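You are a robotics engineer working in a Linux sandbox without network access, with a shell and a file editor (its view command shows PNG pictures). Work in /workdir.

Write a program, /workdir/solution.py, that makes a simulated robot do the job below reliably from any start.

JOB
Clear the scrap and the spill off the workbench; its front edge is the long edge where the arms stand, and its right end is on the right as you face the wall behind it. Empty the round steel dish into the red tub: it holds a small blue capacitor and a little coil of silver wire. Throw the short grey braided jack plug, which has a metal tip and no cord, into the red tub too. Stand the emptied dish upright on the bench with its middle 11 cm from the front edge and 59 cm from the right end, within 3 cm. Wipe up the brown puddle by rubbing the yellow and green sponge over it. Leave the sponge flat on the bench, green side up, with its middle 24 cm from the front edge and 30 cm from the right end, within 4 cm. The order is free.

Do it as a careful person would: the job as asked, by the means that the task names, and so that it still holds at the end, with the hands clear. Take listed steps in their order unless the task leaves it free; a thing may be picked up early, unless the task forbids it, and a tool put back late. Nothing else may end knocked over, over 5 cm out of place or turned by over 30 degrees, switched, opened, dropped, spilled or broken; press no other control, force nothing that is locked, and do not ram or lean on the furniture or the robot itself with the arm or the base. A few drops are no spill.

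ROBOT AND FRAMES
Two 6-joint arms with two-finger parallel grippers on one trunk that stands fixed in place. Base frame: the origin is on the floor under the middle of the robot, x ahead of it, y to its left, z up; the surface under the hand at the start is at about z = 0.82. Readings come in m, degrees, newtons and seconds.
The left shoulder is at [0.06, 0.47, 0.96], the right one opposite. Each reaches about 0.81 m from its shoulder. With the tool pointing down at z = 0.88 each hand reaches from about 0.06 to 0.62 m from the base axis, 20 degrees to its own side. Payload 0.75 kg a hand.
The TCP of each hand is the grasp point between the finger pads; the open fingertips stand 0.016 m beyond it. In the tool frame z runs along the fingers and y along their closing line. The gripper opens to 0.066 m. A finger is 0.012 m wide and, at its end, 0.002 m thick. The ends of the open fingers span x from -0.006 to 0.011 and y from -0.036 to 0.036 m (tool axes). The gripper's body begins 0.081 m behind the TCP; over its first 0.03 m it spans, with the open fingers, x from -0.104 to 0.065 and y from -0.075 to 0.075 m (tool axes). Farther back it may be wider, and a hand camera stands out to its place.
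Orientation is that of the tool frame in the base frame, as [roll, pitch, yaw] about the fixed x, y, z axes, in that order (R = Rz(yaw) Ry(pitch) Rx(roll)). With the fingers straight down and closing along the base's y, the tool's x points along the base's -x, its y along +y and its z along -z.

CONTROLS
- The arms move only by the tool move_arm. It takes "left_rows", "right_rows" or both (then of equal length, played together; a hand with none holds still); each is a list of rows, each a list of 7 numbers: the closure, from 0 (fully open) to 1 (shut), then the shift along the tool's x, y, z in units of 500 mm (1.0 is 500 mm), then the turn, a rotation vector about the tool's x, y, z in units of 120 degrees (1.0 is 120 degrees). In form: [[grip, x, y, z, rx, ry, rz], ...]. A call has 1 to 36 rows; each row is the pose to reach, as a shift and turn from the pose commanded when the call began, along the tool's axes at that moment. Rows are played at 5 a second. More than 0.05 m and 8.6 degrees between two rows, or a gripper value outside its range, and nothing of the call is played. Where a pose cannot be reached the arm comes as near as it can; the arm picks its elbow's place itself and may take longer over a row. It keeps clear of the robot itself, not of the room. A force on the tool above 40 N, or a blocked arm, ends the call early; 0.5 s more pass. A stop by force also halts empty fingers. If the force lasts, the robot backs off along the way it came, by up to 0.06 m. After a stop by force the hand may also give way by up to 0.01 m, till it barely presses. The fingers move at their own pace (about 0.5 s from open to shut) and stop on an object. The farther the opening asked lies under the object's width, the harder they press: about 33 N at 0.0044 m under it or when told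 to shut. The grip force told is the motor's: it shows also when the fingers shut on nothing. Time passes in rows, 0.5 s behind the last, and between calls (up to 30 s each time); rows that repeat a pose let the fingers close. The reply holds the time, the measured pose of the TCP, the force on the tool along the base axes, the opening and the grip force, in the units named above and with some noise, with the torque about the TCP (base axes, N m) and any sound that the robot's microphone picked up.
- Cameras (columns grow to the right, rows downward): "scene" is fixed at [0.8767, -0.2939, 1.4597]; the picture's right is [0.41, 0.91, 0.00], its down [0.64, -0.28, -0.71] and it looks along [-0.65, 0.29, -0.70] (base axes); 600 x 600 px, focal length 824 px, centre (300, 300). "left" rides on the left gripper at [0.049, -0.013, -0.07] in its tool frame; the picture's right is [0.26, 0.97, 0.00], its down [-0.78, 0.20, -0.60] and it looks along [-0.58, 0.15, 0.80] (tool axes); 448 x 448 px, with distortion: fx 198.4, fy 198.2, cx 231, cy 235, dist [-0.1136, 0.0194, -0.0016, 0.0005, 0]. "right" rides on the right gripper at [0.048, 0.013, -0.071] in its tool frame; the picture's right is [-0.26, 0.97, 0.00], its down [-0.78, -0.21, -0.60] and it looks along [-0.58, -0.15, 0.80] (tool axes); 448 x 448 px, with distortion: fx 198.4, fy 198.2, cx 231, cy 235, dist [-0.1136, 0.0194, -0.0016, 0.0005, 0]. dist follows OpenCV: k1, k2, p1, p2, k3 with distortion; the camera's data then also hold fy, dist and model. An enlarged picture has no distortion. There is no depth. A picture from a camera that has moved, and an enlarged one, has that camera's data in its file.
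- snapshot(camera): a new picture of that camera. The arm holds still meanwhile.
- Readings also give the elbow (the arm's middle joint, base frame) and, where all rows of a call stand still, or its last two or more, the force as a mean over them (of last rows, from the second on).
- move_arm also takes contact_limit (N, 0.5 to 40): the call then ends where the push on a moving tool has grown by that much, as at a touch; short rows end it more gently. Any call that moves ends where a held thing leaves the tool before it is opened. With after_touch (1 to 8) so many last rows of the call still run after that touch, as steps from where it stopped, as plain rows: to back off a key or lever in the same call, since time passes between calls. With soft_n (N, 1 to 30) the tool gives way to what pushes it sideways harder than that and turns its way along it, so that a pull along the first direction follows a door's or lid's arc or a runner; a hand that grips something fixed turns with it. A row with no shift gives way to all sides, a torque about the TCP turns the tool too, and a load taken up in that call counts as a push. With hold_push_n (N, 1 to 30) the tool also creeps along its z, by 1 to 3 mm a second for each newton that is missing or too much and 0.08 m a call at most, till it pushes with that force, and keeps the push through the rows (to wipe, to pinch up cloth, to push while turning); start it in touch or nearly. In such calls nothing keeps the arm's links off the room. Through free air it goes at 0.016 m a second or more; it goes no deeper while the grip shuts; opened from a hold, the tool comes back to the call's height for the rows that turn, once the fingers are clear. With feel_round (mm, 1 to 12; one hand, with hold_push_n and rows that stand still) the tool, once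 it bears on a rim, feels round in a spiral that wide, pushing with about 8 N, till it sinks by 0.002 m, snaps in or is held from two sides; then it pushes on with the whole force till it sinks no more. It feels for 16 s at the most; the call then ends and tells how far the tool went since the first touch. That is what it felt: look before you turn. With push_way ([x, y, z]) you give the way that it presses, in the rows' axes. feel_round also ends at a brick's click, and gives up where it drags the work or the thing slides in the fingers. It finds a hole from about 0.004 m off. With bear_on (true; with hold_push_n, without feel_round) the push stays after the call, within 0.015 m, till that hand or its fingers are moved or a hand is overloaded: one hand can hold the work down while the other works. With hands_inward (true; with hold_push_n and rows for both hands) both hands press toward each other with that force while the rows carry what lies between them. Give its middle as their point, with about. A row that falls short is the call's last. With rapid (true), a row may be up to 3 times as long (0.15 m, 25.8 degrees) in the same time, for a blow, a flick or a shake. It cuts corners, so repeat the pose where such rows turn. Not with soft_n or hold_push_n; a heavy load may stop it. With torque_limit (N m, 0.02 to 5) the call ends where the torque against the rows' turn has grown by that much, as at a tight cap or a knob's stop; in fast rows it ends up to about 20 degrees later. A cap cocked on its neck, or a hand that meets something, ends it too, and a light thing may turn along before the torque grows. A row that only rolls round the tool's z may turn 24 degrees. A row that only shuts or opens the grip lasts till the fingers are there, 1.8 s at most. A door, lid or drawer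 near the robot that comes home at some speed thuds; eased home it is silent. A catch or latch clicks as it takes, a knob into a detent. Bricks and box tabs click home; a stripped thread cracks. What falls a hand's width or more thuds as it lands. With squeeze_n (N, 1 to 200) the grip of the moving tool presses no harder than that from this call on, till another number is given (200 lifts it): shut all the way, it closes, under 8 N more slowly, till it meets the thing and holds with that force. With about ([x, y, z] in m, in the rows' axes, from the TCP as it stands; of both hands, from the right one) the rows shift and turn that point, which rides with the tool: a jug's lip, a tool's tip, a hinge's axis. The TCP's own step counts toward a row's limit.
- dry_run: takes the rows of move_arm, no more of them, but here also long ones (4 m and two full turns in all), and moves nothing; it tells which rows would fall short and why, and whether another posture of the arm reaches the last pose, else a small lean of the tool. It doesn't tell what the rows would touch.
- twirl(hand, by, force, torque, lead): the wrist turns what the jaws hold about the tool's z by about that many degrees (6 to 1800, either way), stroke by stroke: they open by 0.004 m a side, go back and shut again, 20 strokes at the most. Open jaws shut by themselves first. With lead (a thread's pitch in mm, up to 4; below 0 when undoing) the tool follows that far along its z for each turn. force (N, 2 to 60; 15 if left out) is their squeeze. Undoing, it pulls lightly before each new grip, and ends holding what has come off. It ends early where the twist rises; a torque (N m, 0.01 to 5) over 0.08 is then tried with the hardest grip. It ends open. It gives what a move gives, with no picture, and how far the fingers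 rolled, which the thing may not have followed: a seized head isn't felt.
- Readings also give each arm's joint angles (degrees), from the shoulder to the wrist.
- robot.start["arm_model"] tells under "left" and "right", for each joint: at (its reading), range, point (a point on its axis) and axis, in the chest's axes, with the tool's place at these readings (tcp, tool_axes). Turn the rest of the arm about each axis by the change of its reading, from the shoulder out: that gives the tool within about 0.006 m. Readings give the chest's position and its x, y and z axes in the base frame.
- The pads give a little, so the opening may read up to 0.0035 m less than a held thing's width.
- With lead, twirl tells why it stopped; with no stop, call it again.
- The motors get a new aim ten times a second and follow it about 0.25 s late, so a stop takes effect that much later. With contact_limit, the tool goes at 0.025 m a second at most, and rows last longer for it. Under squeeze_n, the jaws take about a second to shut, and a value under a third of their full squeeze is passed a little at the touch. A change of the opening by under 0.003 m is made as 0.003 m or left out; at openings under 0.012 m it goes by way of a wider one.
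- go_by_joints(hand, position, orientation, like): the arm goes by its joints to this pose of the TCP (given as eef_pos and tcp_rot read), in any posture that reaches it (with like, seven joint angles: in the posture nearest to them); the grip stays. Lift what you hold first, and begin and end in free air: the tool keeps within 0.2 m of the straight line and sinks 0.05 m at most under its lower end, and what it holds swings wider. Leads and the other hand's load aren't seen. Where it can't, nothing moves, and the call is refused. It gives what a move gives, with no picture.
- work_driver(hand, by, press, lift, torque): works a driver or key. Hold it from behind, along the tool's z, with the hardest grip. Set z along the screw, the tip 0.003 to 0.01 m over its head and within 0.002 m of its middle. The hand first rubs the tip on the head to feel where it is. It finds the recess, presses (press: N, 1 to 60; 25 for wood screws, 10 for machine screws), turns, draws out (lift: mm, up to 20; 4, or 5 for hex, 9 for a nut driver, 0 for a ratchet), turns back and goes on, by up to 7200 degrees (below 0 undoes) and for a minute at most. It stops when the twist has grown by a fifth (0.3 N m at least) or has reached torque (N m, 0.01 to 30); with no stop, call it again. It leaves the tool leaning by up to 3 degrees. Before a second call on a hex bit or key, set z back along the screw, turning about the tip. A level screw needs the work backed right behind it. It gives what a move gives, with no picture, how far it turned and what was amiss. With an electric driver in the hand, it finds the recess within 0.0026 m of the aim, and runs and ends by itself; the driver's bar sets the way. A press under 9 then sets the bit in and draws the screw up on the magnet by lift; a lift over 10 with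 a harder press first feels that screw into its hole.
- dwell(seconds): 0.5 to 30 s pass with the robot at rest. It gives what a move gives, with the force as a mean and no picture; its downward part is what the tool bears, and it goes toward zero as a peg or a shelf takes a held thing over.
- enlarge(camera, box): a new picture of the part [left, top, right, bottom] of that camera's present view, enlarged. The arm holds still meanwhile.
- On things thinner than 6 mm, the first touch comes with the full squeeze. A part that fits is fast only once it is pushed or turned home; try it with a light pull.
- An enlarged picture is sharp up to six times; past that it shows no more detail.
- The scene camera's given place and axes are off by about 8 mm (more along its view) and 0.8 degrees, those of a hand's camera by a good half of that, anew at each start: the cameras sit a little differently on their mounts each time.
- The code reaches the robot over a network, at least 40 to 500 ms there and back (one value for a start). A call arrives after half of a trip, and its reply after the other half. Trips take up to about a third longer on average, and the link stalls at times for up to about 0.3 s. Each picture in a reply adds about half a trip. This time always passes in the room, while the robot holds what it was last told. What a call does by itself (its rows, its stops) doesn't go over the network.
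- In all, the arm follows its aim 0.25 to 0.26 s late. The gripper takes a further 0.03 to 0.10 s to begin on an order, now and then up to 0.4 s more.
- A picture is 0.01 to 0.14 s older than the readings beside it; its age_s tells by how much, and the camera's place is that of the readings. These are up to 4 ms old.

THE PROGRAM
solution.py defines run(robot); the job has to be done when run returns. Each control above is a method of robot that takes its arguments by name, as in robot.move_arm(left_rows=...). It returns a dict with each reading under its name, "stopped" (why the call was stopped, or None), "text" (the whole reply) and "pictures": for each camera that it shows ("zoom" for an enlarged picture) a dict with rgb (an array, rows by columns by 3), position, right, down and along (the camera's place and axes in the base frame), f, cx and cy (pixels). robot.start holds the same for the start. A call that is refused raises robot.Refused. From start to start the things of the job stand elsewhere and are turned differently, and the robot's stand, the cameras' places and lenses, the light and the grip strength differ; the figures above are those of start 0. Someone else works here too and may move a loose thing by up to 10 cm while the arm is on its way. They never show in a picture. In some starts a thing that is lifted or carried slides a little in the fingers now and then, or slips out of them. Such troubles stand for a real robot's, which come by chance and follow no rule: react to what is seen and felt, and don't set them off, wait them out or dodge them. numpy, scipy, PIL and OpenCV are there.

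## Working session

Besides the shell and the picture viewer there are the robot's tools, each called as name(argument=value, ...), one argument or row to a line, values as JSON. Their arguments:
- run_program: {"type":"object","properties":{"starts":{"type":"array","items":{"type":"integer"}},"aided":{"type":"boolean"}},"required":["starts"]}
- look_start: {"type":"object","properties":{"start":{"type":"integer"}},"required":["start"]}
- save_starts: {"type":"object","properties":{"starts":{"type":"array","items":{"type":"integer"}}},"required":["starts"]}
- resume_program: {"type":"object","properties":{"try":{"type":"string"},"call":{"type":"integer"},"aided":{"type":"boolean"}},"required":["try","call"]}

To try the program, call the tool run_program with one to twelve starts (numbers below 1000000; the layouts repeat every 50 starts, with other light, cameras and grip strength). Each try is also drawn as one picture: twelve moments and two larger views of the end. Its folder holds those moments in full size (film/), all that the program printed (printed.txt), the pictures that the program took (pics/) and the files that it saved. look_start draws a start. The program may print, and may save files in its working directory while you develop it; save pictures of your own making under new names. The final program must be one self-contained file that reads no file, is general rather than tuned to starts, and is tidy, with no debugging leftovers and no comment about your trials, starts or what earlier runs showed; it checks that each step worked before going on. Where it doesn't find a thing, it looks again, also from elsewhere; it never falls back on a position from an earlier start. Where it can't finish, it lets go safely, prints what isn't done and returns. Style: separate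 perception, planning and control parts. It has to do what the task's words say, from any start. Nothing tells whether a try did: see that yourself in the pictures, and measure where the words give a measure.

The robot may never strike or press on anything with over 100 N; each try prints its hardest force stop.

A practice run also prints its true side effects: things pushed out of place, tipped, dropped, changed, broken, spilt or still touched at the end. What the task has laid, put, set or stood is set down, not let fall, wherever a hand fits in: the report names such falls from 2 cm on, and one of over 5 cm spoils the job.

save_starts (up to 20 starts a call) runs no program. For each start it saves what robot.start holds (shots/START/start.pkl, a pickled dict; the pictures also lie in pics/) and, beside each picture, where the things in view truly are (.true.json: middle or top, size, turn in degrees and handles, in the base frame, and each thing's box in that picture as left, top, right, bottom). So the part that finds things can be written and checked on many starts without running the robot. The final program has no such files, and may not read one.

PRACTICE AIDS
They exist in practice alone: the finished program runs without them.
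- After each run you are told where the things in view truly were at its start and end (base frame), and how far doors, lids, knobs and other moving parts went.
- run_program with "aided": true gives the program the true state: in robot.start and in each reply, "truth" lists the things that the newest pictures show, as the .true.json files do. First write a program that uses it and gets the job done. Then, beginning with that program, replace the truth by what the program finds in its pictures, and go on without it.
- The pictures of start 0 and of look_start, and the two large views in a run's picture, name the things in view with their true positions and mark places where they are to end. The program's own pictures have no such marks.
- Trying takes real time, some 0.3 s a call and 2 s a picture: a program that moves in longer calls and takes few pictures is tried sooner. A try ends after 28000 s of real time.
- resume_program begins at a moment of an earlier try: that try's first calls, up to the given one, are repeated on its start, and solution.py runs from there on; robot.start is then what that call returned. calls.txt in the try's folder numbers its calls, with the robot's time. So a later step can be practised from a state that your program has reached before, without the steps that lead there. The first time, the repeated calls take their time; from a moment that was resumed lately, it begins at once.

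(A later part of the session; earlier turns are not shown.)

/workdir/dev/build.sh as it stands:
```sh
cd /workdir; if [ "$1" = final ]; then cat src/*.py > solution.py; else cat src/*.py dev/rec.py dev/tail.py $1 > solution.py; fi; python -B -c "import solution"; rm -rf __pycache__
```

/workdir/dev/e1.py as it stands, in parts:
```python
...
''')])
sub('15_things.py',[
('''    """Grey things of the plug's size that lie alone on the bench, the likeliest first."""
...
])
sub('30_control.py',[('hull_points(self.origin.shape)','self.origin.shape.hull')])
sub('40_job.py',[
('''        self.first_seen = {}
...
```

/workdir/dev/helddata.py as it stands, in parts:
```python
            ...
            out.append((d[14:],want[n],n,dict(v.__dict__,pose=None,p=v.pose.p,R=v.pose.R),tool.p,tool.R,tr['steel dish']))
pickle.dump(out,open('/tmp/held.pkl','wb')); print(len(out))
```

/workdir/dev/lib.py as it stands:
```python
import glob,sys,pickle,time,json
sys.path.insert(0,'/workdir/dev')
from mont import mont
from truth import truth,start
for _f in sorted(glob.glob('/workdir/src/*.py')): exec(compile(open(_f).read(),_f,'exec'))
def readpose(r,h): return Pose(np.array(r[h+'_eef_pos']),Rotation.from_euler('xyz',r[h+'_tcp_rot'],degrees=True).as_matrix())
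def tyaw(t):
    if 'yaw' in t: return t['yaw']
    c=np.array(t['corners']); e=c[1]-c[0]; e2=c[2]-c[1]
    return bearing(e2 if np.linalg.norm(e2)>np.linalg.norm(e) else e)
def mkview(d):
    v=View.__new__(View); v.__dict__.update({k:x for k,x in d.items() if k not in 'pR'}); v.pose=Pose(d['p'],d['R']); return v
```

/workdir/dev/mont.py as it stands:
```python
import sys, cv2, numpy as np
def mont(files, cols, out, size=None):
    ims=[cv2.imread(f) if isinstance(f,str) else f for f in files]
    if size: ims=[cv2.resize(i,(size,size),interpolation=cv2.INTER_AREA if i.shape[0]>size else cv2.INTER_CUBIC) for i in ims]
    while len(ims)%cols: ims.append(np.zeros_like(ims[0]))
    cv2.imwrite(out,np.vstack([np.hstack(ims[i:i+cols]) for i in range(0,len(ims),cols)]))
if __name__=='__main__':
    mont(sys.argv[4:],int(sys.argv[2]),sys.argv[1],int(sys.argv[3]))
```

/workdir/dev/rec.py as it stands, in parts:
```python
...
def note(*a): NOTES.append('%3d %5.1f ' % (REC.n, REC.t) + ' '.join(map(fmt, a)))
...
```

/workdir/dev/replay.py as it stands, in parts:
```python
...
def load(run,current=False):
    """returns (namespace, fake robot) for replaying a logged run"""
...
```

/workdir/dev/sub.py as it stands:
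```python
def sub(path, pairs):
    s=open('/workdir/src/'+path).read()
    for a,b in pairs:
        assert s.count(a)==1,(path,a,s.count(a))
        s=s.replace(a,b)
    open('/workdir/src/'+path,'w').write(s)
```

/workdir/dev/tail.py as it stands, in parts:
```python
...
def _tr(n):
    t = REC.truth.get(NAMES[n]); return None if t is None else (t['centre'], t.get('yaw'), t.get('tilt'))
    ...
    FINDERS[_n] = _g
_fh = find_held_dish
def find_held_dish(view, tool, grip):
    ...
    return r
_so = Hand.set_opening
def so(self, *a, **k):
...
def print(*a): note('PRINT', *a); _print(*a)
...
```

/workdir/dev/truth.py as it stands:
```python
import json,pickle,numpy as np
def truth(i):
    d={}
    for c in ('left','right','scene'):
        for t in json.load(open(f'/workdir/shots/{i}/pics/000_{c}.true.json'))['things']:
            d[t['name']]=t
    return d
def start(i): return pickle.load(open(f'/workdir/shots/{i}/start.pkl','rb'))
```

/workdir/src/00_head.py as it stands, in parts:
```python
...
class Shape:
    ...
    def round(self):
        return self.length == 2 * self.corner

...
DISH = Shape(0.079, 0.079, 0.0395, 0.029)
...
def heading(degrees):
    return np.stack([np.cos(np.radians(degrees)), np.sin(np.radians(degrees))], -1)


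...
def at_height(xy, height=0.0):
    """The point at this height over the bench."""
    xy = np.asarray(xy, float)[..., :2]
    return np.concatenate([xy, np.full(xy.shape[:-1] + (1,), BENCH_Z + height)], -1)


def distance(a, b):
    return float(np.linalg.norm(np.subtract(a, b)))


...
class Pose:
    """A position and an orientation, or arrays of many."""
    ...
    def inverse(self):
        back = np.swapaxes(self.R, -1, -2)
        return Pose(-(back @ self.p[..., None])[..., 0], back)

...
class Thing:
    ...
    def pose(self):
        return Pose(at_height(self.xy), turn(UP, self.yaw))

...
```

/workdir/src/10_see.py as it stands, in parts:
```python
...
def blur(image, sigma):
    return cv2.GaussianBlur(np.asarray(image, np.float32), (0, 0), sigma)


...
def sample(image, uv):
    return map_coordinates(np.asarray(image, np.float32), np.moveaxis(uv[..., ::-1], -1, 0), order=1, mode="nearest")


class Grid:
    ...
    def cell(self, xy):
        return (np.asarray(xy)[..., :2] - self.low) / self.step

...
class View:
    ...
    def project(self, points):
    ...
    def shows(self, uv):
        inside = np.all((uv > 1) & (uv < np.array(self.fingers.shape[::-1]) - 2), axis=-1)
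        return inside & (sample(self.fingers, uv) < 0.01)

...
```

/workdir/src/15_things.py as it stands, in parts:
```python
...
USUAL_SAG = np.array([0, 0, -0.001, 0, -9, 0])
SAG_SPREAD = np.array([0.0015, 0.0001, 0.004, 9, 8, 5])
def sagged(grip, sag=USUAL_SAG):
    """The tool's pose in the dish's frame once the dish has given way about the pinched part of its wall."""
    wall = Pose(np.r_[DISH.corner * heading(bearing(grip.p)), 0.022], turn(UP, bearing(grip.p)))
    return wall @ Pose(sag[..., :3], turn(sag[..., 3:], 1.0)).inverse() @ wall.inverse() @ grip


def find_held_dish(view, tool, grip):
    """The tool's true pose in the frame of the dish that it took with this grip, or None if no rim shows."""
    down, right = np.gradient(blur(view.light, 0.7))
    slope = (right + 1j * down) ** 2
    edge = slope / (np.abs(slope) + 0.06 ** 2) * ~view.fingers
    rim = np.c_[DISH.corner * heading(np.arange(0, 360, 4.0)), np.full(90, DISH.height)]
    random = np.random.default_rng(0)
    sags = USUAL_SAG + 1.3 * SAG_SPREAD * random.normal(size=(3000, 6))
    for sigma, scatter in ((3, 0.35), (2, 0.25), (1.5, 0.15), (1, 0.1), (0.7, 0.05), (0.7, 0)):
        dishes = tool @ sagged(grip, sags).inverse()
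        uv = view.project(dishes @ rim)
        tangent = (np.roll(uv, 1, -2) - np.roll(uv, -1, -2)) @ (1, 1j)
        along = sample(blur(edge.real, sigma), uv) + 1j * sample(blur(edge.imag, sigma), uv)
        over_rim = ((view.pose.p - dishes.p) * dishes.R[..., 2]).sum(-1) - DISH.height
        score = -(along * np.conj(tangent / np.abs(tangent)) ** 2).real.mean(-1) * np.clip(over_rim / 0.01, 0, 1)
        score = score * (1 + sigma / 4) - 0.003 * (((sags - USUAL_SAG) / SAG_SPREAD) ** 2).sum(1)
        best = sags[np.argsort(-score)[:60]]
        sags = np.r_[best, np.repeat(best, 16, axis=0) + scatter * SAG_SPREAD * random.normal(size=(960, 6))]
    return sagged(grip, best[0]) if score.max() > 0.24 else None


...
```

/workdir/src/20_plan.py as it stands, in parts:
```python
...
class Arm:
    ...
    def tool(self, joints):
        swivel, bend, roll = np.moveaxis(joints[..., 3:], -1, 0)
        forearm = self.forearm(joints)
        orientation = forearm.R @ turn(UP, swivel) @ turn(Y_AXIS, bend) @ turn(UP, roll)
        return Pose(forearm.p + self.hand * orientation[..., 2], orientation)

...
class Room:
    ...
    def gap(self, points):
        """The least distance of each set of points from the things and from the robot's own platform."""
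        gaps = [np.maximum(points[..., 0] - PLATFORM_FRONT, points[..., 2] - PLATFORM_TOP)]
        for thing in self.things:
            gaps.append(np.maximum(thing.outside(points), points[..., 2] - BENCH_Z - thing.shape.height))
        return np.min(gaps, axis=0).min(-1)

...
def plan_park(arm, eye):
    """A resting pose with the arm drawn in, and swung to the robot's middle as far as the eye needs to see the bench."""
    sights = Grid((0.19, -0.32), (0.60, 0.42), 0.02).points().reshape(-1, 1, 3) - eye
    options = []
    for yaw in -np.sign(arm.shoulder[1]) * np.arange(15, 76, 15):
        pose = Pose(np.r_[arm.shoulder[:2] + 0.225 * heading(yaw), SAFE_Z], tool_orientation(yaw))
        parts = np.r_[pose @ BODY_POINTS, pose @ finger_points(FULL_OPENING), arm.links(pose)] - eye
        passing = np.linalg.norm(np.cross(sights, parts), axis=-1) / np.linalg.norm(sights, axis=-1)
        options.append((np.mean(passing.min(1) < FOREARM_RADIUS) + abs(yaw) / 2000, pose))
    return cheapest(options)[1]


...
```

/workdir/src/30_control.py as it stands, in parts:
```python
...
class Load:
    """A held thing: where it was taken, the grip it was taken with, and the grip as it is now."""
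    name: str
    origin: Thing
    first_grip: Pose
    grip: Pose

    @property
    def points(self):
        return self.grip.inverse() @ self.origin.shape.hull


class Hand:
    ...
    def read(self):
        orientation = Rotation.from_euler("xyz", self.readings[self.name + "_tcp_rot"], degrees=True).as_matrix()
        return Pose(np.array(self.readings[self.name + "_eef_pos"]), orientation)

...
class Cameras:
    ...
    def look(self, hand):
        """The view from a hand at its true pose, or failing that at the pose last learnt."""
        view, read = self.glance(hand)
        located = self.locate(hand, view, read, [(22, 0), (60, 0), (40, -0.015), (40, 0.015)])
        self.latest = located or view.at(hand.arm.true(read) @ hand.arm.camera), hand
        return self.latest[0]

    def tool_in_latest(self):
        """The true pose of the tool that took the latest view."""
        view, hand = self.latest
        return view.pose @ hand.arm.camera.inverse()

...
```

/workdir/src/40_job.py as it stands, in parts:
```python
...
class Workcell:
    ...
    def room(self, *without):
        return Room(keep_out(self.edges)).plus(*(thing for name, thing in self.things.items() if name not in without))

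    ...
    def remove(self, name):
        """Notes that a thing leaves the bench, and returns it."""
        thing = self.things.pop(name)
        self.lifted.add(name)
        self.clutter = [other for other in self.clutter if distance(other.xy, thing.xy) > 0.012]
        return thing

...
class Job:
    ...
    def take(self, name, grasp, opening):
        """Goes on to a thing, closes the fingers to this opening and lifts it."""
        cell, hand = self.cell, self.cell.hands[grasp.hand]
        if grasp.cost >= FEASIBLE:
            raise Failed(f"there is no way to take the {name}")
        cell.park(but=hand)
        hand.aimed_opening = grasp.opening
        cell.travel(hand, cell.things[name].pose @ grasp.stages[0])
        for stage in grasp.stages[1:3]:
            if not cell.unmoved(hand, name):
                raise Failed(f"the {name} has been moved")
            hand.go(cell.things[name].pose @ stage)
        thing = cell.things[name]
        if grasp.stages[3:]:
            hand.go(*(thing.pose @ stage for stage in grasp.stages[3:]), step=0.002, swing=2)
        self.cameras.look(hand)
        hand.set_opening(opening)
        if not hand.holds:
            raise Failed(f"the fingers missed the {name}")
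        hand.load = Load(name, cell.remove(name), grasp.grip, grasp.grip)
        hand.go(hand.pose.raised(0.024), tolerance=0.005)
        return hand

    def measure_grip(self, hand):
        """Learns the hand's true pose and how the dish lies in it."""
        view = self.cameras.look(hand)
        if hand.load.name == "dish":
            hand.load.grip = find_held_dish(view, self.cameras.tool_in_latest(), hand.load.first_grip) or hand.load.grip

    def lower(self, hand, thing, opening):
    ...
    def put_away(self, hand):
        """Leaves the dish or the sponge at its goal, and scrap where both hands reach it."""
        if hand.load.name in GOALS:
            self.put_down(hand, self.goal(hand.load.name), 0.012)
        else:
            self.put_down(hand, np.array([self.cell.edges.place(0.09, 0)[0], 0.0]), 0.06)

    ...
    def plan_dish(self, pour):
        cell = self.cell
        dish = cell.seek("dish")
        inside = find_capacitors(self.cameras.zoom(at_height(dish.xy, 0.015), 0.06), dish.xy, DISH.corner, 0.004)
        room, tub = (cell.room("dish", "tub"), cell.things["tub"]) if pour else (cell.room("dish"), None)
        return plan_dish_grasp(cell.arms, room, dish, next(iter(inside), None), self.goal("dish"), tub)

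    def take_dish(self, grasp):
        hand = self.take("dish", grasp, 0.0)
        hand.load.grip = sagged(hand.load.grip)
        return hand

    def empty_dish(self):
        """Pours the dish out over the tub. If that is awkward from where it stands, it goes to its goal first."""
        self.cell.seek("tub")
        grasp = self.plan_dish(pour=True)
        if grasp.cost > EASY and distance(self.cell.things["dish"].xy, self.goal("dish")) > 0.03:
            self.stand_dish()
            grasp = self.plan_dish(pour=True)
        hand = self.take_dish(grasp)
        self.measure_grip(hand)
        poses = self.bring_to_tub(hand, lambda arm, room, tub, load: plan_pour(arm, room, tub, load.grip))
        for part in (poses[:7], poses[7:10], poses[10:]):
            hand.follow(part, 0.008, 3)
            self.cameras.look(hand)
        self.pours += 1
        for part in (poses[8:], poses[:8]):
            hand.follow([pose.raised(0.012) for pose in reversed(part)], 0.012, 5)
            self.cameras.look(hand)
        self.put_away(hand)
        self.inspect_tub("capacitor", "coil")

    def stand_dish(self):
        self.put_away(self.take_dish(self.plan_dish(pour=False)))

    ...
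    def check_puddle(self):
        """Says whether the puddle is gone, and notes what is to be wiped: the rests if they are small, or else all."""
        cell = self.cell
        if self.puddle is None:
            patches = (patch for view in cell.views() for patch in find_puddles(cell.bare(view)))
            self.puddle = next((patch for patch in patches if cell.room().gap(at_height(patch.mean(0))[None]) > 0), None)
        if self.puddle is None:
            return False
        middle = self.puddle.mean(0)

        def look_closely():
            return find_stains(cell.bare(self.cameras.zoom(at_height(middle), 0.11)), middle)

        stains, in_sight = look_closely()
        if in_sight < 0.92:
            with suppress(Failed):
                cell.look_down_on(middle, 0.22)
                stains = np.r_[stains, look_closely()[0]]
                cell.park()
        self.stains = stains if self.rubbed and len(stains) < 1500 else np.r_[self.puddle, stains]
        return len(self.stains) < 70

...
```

View /workdir/dev/m1.png

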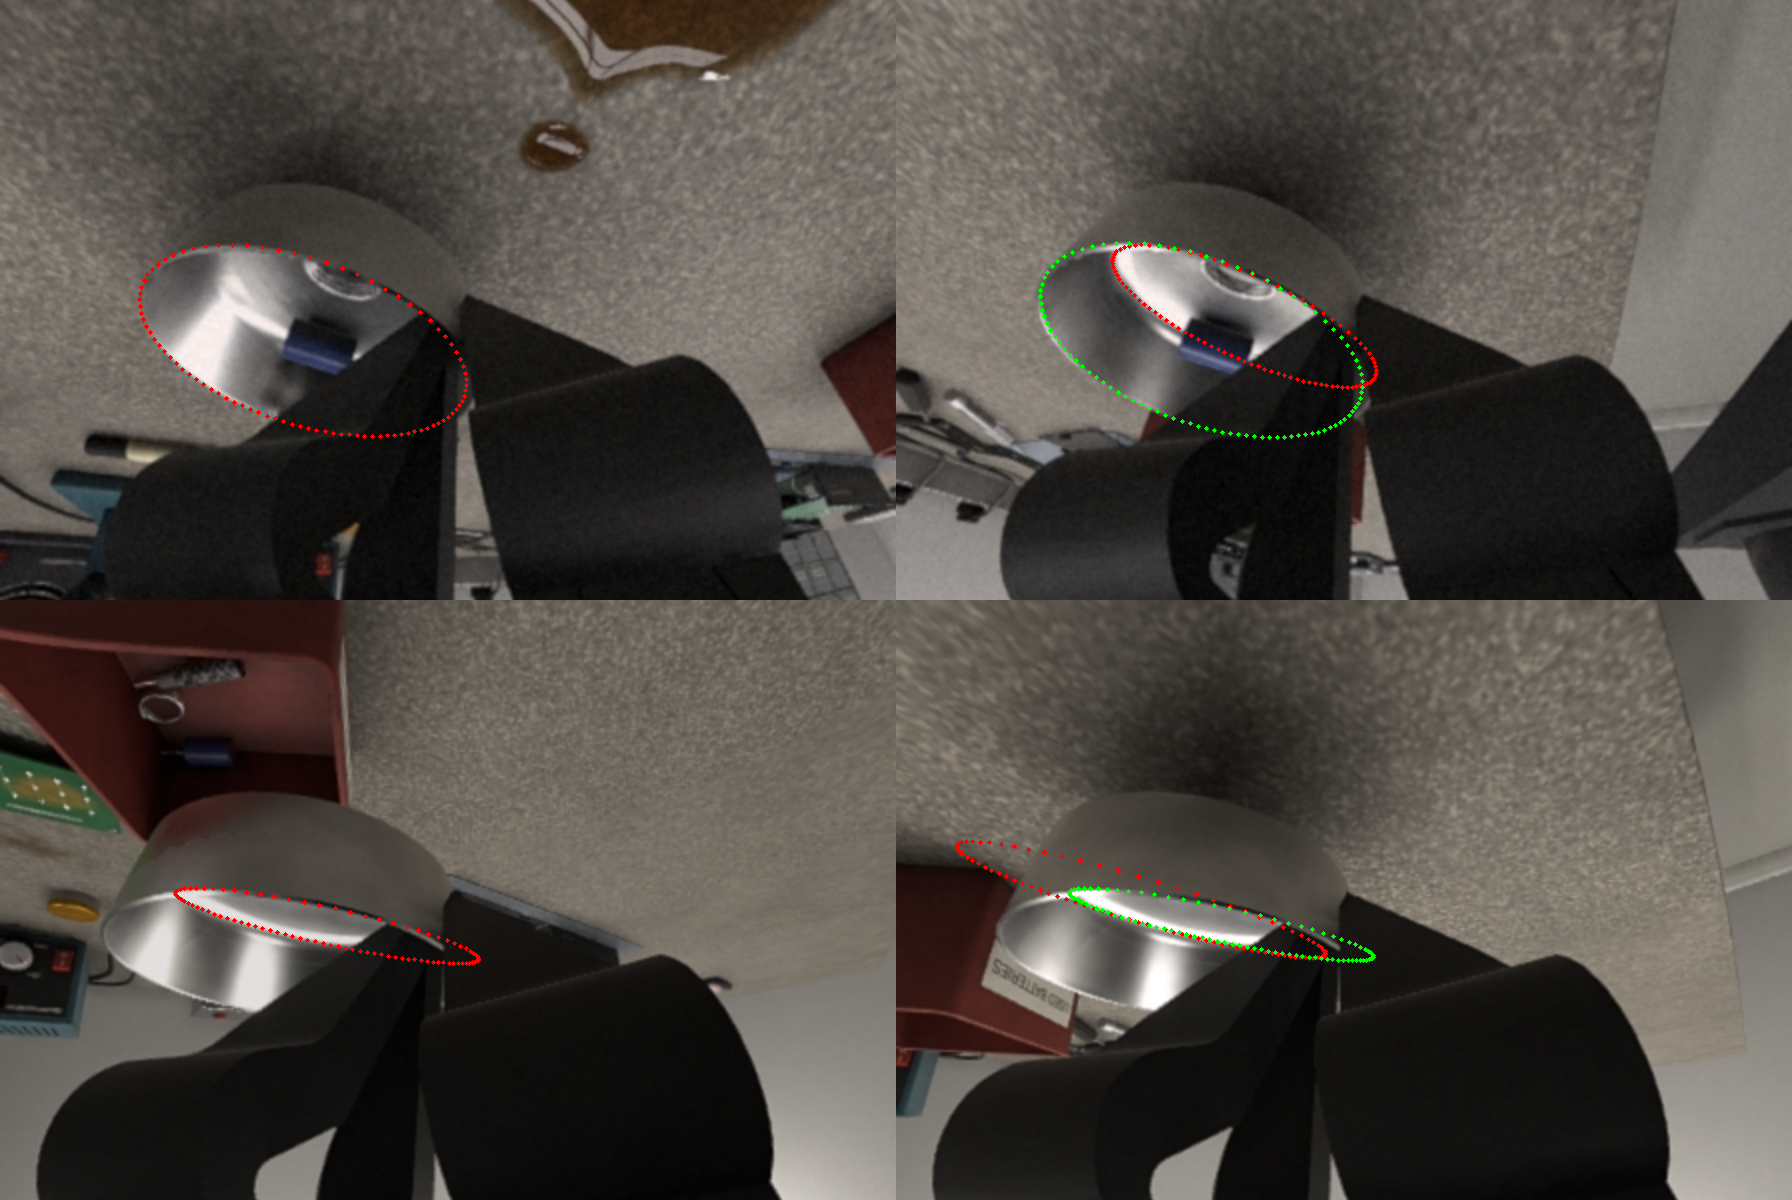

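```bash
cd /workdir/dev; cat > t_held2.py <<'E'
from lib import *
D=pickle.load(open('/tmp/held.pkl','rb'))
def fhd(view, tool, grip, last, K):
    down, right = np.gradient(blur(view.light, 0.7))
    slope = (right + 1j * down) ** 2
    edge = slope / (np.abs(slope) + 0.06 ** 2) * ~view.fingers
    rim = np.c_[DISH.corner * heading(np.arange(0, 360, 4.0)), np.full(90, DISH.height)]
    random = np.random.default_rng(0)
    sags = last + SAG_SPREAD * random.normal(size=(3000, 6)) * random.uniform(0.2, 1.6, (3000, 1))
    for sigma, scatter in ((3, 0.35), (2, 0.25), (1.5, 0.15), (1, 0.1), (0.7, 0.05), (0.7, 0)):
        dishes = tool @ sagged(grip, sags).inverse()
        uv = view.project(dishes @ rim)
        tangent = (np.roll(uv, 1, -2) - np.roll(uv, -1, -2)) @ (1, 1j)
        along = sample(blur(edge.real, sigma), uv) + 1j * sample(blur(edge.imag, sigma), uv)
        over_rim = ((view.pose.p - dishes.p) * dishes.R[..., 2]).sum(-1) - DISH.height
        score = -(along * np.conj(tangent / np.abs(tangent)) ** 2).real.mean(-1) * np.clip(over_rim / 0.01, 0, 1)
        score = score * (1 + sigma / 4) - K * (((sags - last) / SAG_SPREAD) ** 2).sum(1)
        best = sags[np.argsort(-score)[:60]]
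        sags = np.r_[best, np.repeat(best, 16, axis=0) + scatter * SAG_SPREAD * random.normal(size=(960, 6))]
    return best[0],score.max()
K=float(sys.argv[1]); key=None; R=[]
for run,(seq,gp,gR),n,d,tp,tR,t in D:
    if (run,seq)!=key: key=(run,seq); last=USUAL_SAG; first=True
    v=mkview(d); tool=Pose(tp,tR); g=Pose(gp,gR)
    s,sc=fhd(v,tool,g,last,K); dish=tool@sagged(g,s).inverse()
    te=np.degrees(np.arccos(dish.R[2,2]))-t['tilt']; pe=1000*distance(dish@np.array([0,0,0.0145]),t['centre'])
    chi=np.sqrt((((s-last)/SAG_SPREAD)**2).sum())
    if abs(te)>4 or sc<0.27 or chi>2: print(run,n,first,np.round(s*[1000,1000,1000,1,1,1],1),'score %.2f tilt err %.1f pos %.1f chi %.1f'%(sc,te,pe,chi))
    R.append((abs(te),pe,sc,chi,*s*[1000,1000,1000,1,1,1])); last=s if sc>0.24 else last; first=False
np.set_printoptions(suppress=True,linewidth=150); print(np.round(np.percentile(R,[0,5,50,95,100],axis=0),2))
E
python t_held2.py 0.012 > /tmp/a.txt & python t_held2.py 0.025 > /tmp/b.txt; wait; cat /tmp/a.txt /tmp/b.txt
```

```text
[[  0.02   0.51   0.33   0.09  -2.66  -0.14  -6.58 -17.88 -13.29  -8.42]
 [  0.06   1.64   0.37   0.2   -1.29  -0.07  -3.11  -8.59 -12.51  -6.06]
 [  0.68   4.64   0.45   0.55   0.34   0.    -1.05   2.66  -9.62  -3.04]
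 [  2.09   7.87   0.52   1.32   1.36   0.06   1.78   8.15  -6.08   5.55]
 [  3.63  27.39   0.59   1.78   1.78   0.07   3.84  13.11  -4.62   9.45]]
[[  0.     0.56   0.31   0.08  -1.81  -0.08  -5.85 -18.02 -13.33  -8.3 ]
 [  0.08   1.5    0.37   0.19  -0.62  -0.05  -3.3   -8.41 -12.42  -5.83]
 [  0.64   4.56   0.44   0.45   0.37  -0.    -0.76   2.62  -9.6   -2.97]
 [  2.14   7.45   0.52   1.18   1.32   0.05   1.79   8.23  -6.15   5.45]
 [  3.37  27.75   0.59   1.79   1.95   0.08   4.17  12.99  -5.13   8.3 ]]
```

```bash
cd /workdir/dev; cat > e2.py <<'E'
from sub import sub
sub('15_things.py',[
('''def find_held_dish(view, tool, grip):
    """The tool's true pose in the frame of the dish that it took with this grip, or None if no rim shows."""
''','''def find_sag(view, tool, grip, last):
    """How the dish that was taken with this grip has given way, by its rim; the last sag if no rim shows."""
'''),
('''    sags = USUAL_SAG + 1.3 * SAG_SPREAD * random.normal(size=(3000, 6))
''','''    sags = last + SAG_SPREAD * random.normal(size=(3000, 6)) * random.uniform(0.2, 1.8, (3000, 1))
'''),
('''- 0.003 * (((sags - USUAL_SAG) / SAG_SPREAD) ** 2).sum(1)''','''- 0.012 * (((sags - last) / SAG_SPREAD) ** 2).sum(1)'''),
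('''    return sagged(grip, best[0]) if score.max() > 0.24 else None''','''    return best[0] if score.max() > 0.22 else last''')])
sub('30_control.py',[
('''    """A held thing: where it was taken, the grip it was taken with, and the grip as it is now."""
    name: str
    origin: Thing
    first_grip: Pose
    grip: Pose

''','''    """A held thing: where it was taken, the grip it was taken with, and how it has given way since."""
    name: str
    origin: Thing
    first_grip: Pose
    sag: np.ndarray

    @property
    def grip(self):
        return sagged(self.first_grip, self.sag)

''')])
sub('40_job.py',[
('''Load(name, cell.remove(name), grasp.grip, grasp.grip)''','''Load(name, cell.remove(name), grasp.grip, USUAL_SAG if name == "dish" else np.zeros(6))'''),
('''        view = self.cameras.look(hand)
        if hand.load.name == "dish":
            hand.load.grip = find_held_dish(view, self.cameras.tool_in_latest(), hand.load.first_grip) or hand.load.grip
''','''        view, load = self.cameras.look(hand), hand.load
        if load.name == "dish":
            load.sag = find_sag(view, self.cameras.tool_in_latest(), load.first_grip, load.sag)
'''),
('''    def take_dish(self, grasp):
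        hand = self.take("dish", grasp, 0.0)
        hand.load.grip = sagged(hand.load.grip)
        return hand

''',''),
('hand = self.take_dish(grasp)','hand = self.take("dish", grasp, 0.0)'),
('self.put_away(self.take_dish(self.plan_dish(pour=False)))','self.put_away(self.take("dish", self.plan_dish(pour=False), 0.0))'),
])
import re
s=open('tail.py').read()
a=s.index('_fh = find_held_dish'); b=s.index('_so = Hand')
s=s[:a]+'''_fh = find_sag
def find_sag(view, tool, grip, last):
    r = _fh(view, tool, grip, last)
    if r is last: note('held NONE', _tr('dish'))
    else: d = tool @ sagged(grip, r).inverse(); note('held', d @ np.array([0, 0, 0.0145]), np.degrees(np.arccos(d.R[2, 2])), 'true', _tr('dish'))
    return r
'''+s[b:]
open('tail.py','w').write(s)
E
python e2.py; cd ..; sh dev/build.sh; awk 'length>120{print FILENAME": "FNR}' src/*.py; grep -n "take_dish\|find_held\|find_puddle\b" src/*.py dev/tail.py dev/summ.py
```

```text
src/20_plan.py: 192
src/40_job.py: 396
```

```bash
cd /workdir/dev; cat > e2.py <<'E'
from sub import sub
sub('20_plan.py',[('''"""A resting pose with the arm drawn in, and swung to the robot's middle as far as the eye needs to see the bench."""''','''"""A resting pose with the arm drawn in, and swung inward as far as the eye needs to see the bench."""''')])
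sub('40_job.py',[('''            self.puddle = next((patch for patch in patches if cell.room().gap(at_height(patch.mean(0))[None]) > 0), None)
''','''            self.puddle = next((p for p in patches if cell.room().gap(at_height(p.mean(0))[None]) > 0), None)
''')])
E
python e2.py; cd ..; sh dev/build.sh; awk 'length>120{print FILENAME": "FNR}' src/*.py
```

```text
(no output)
```

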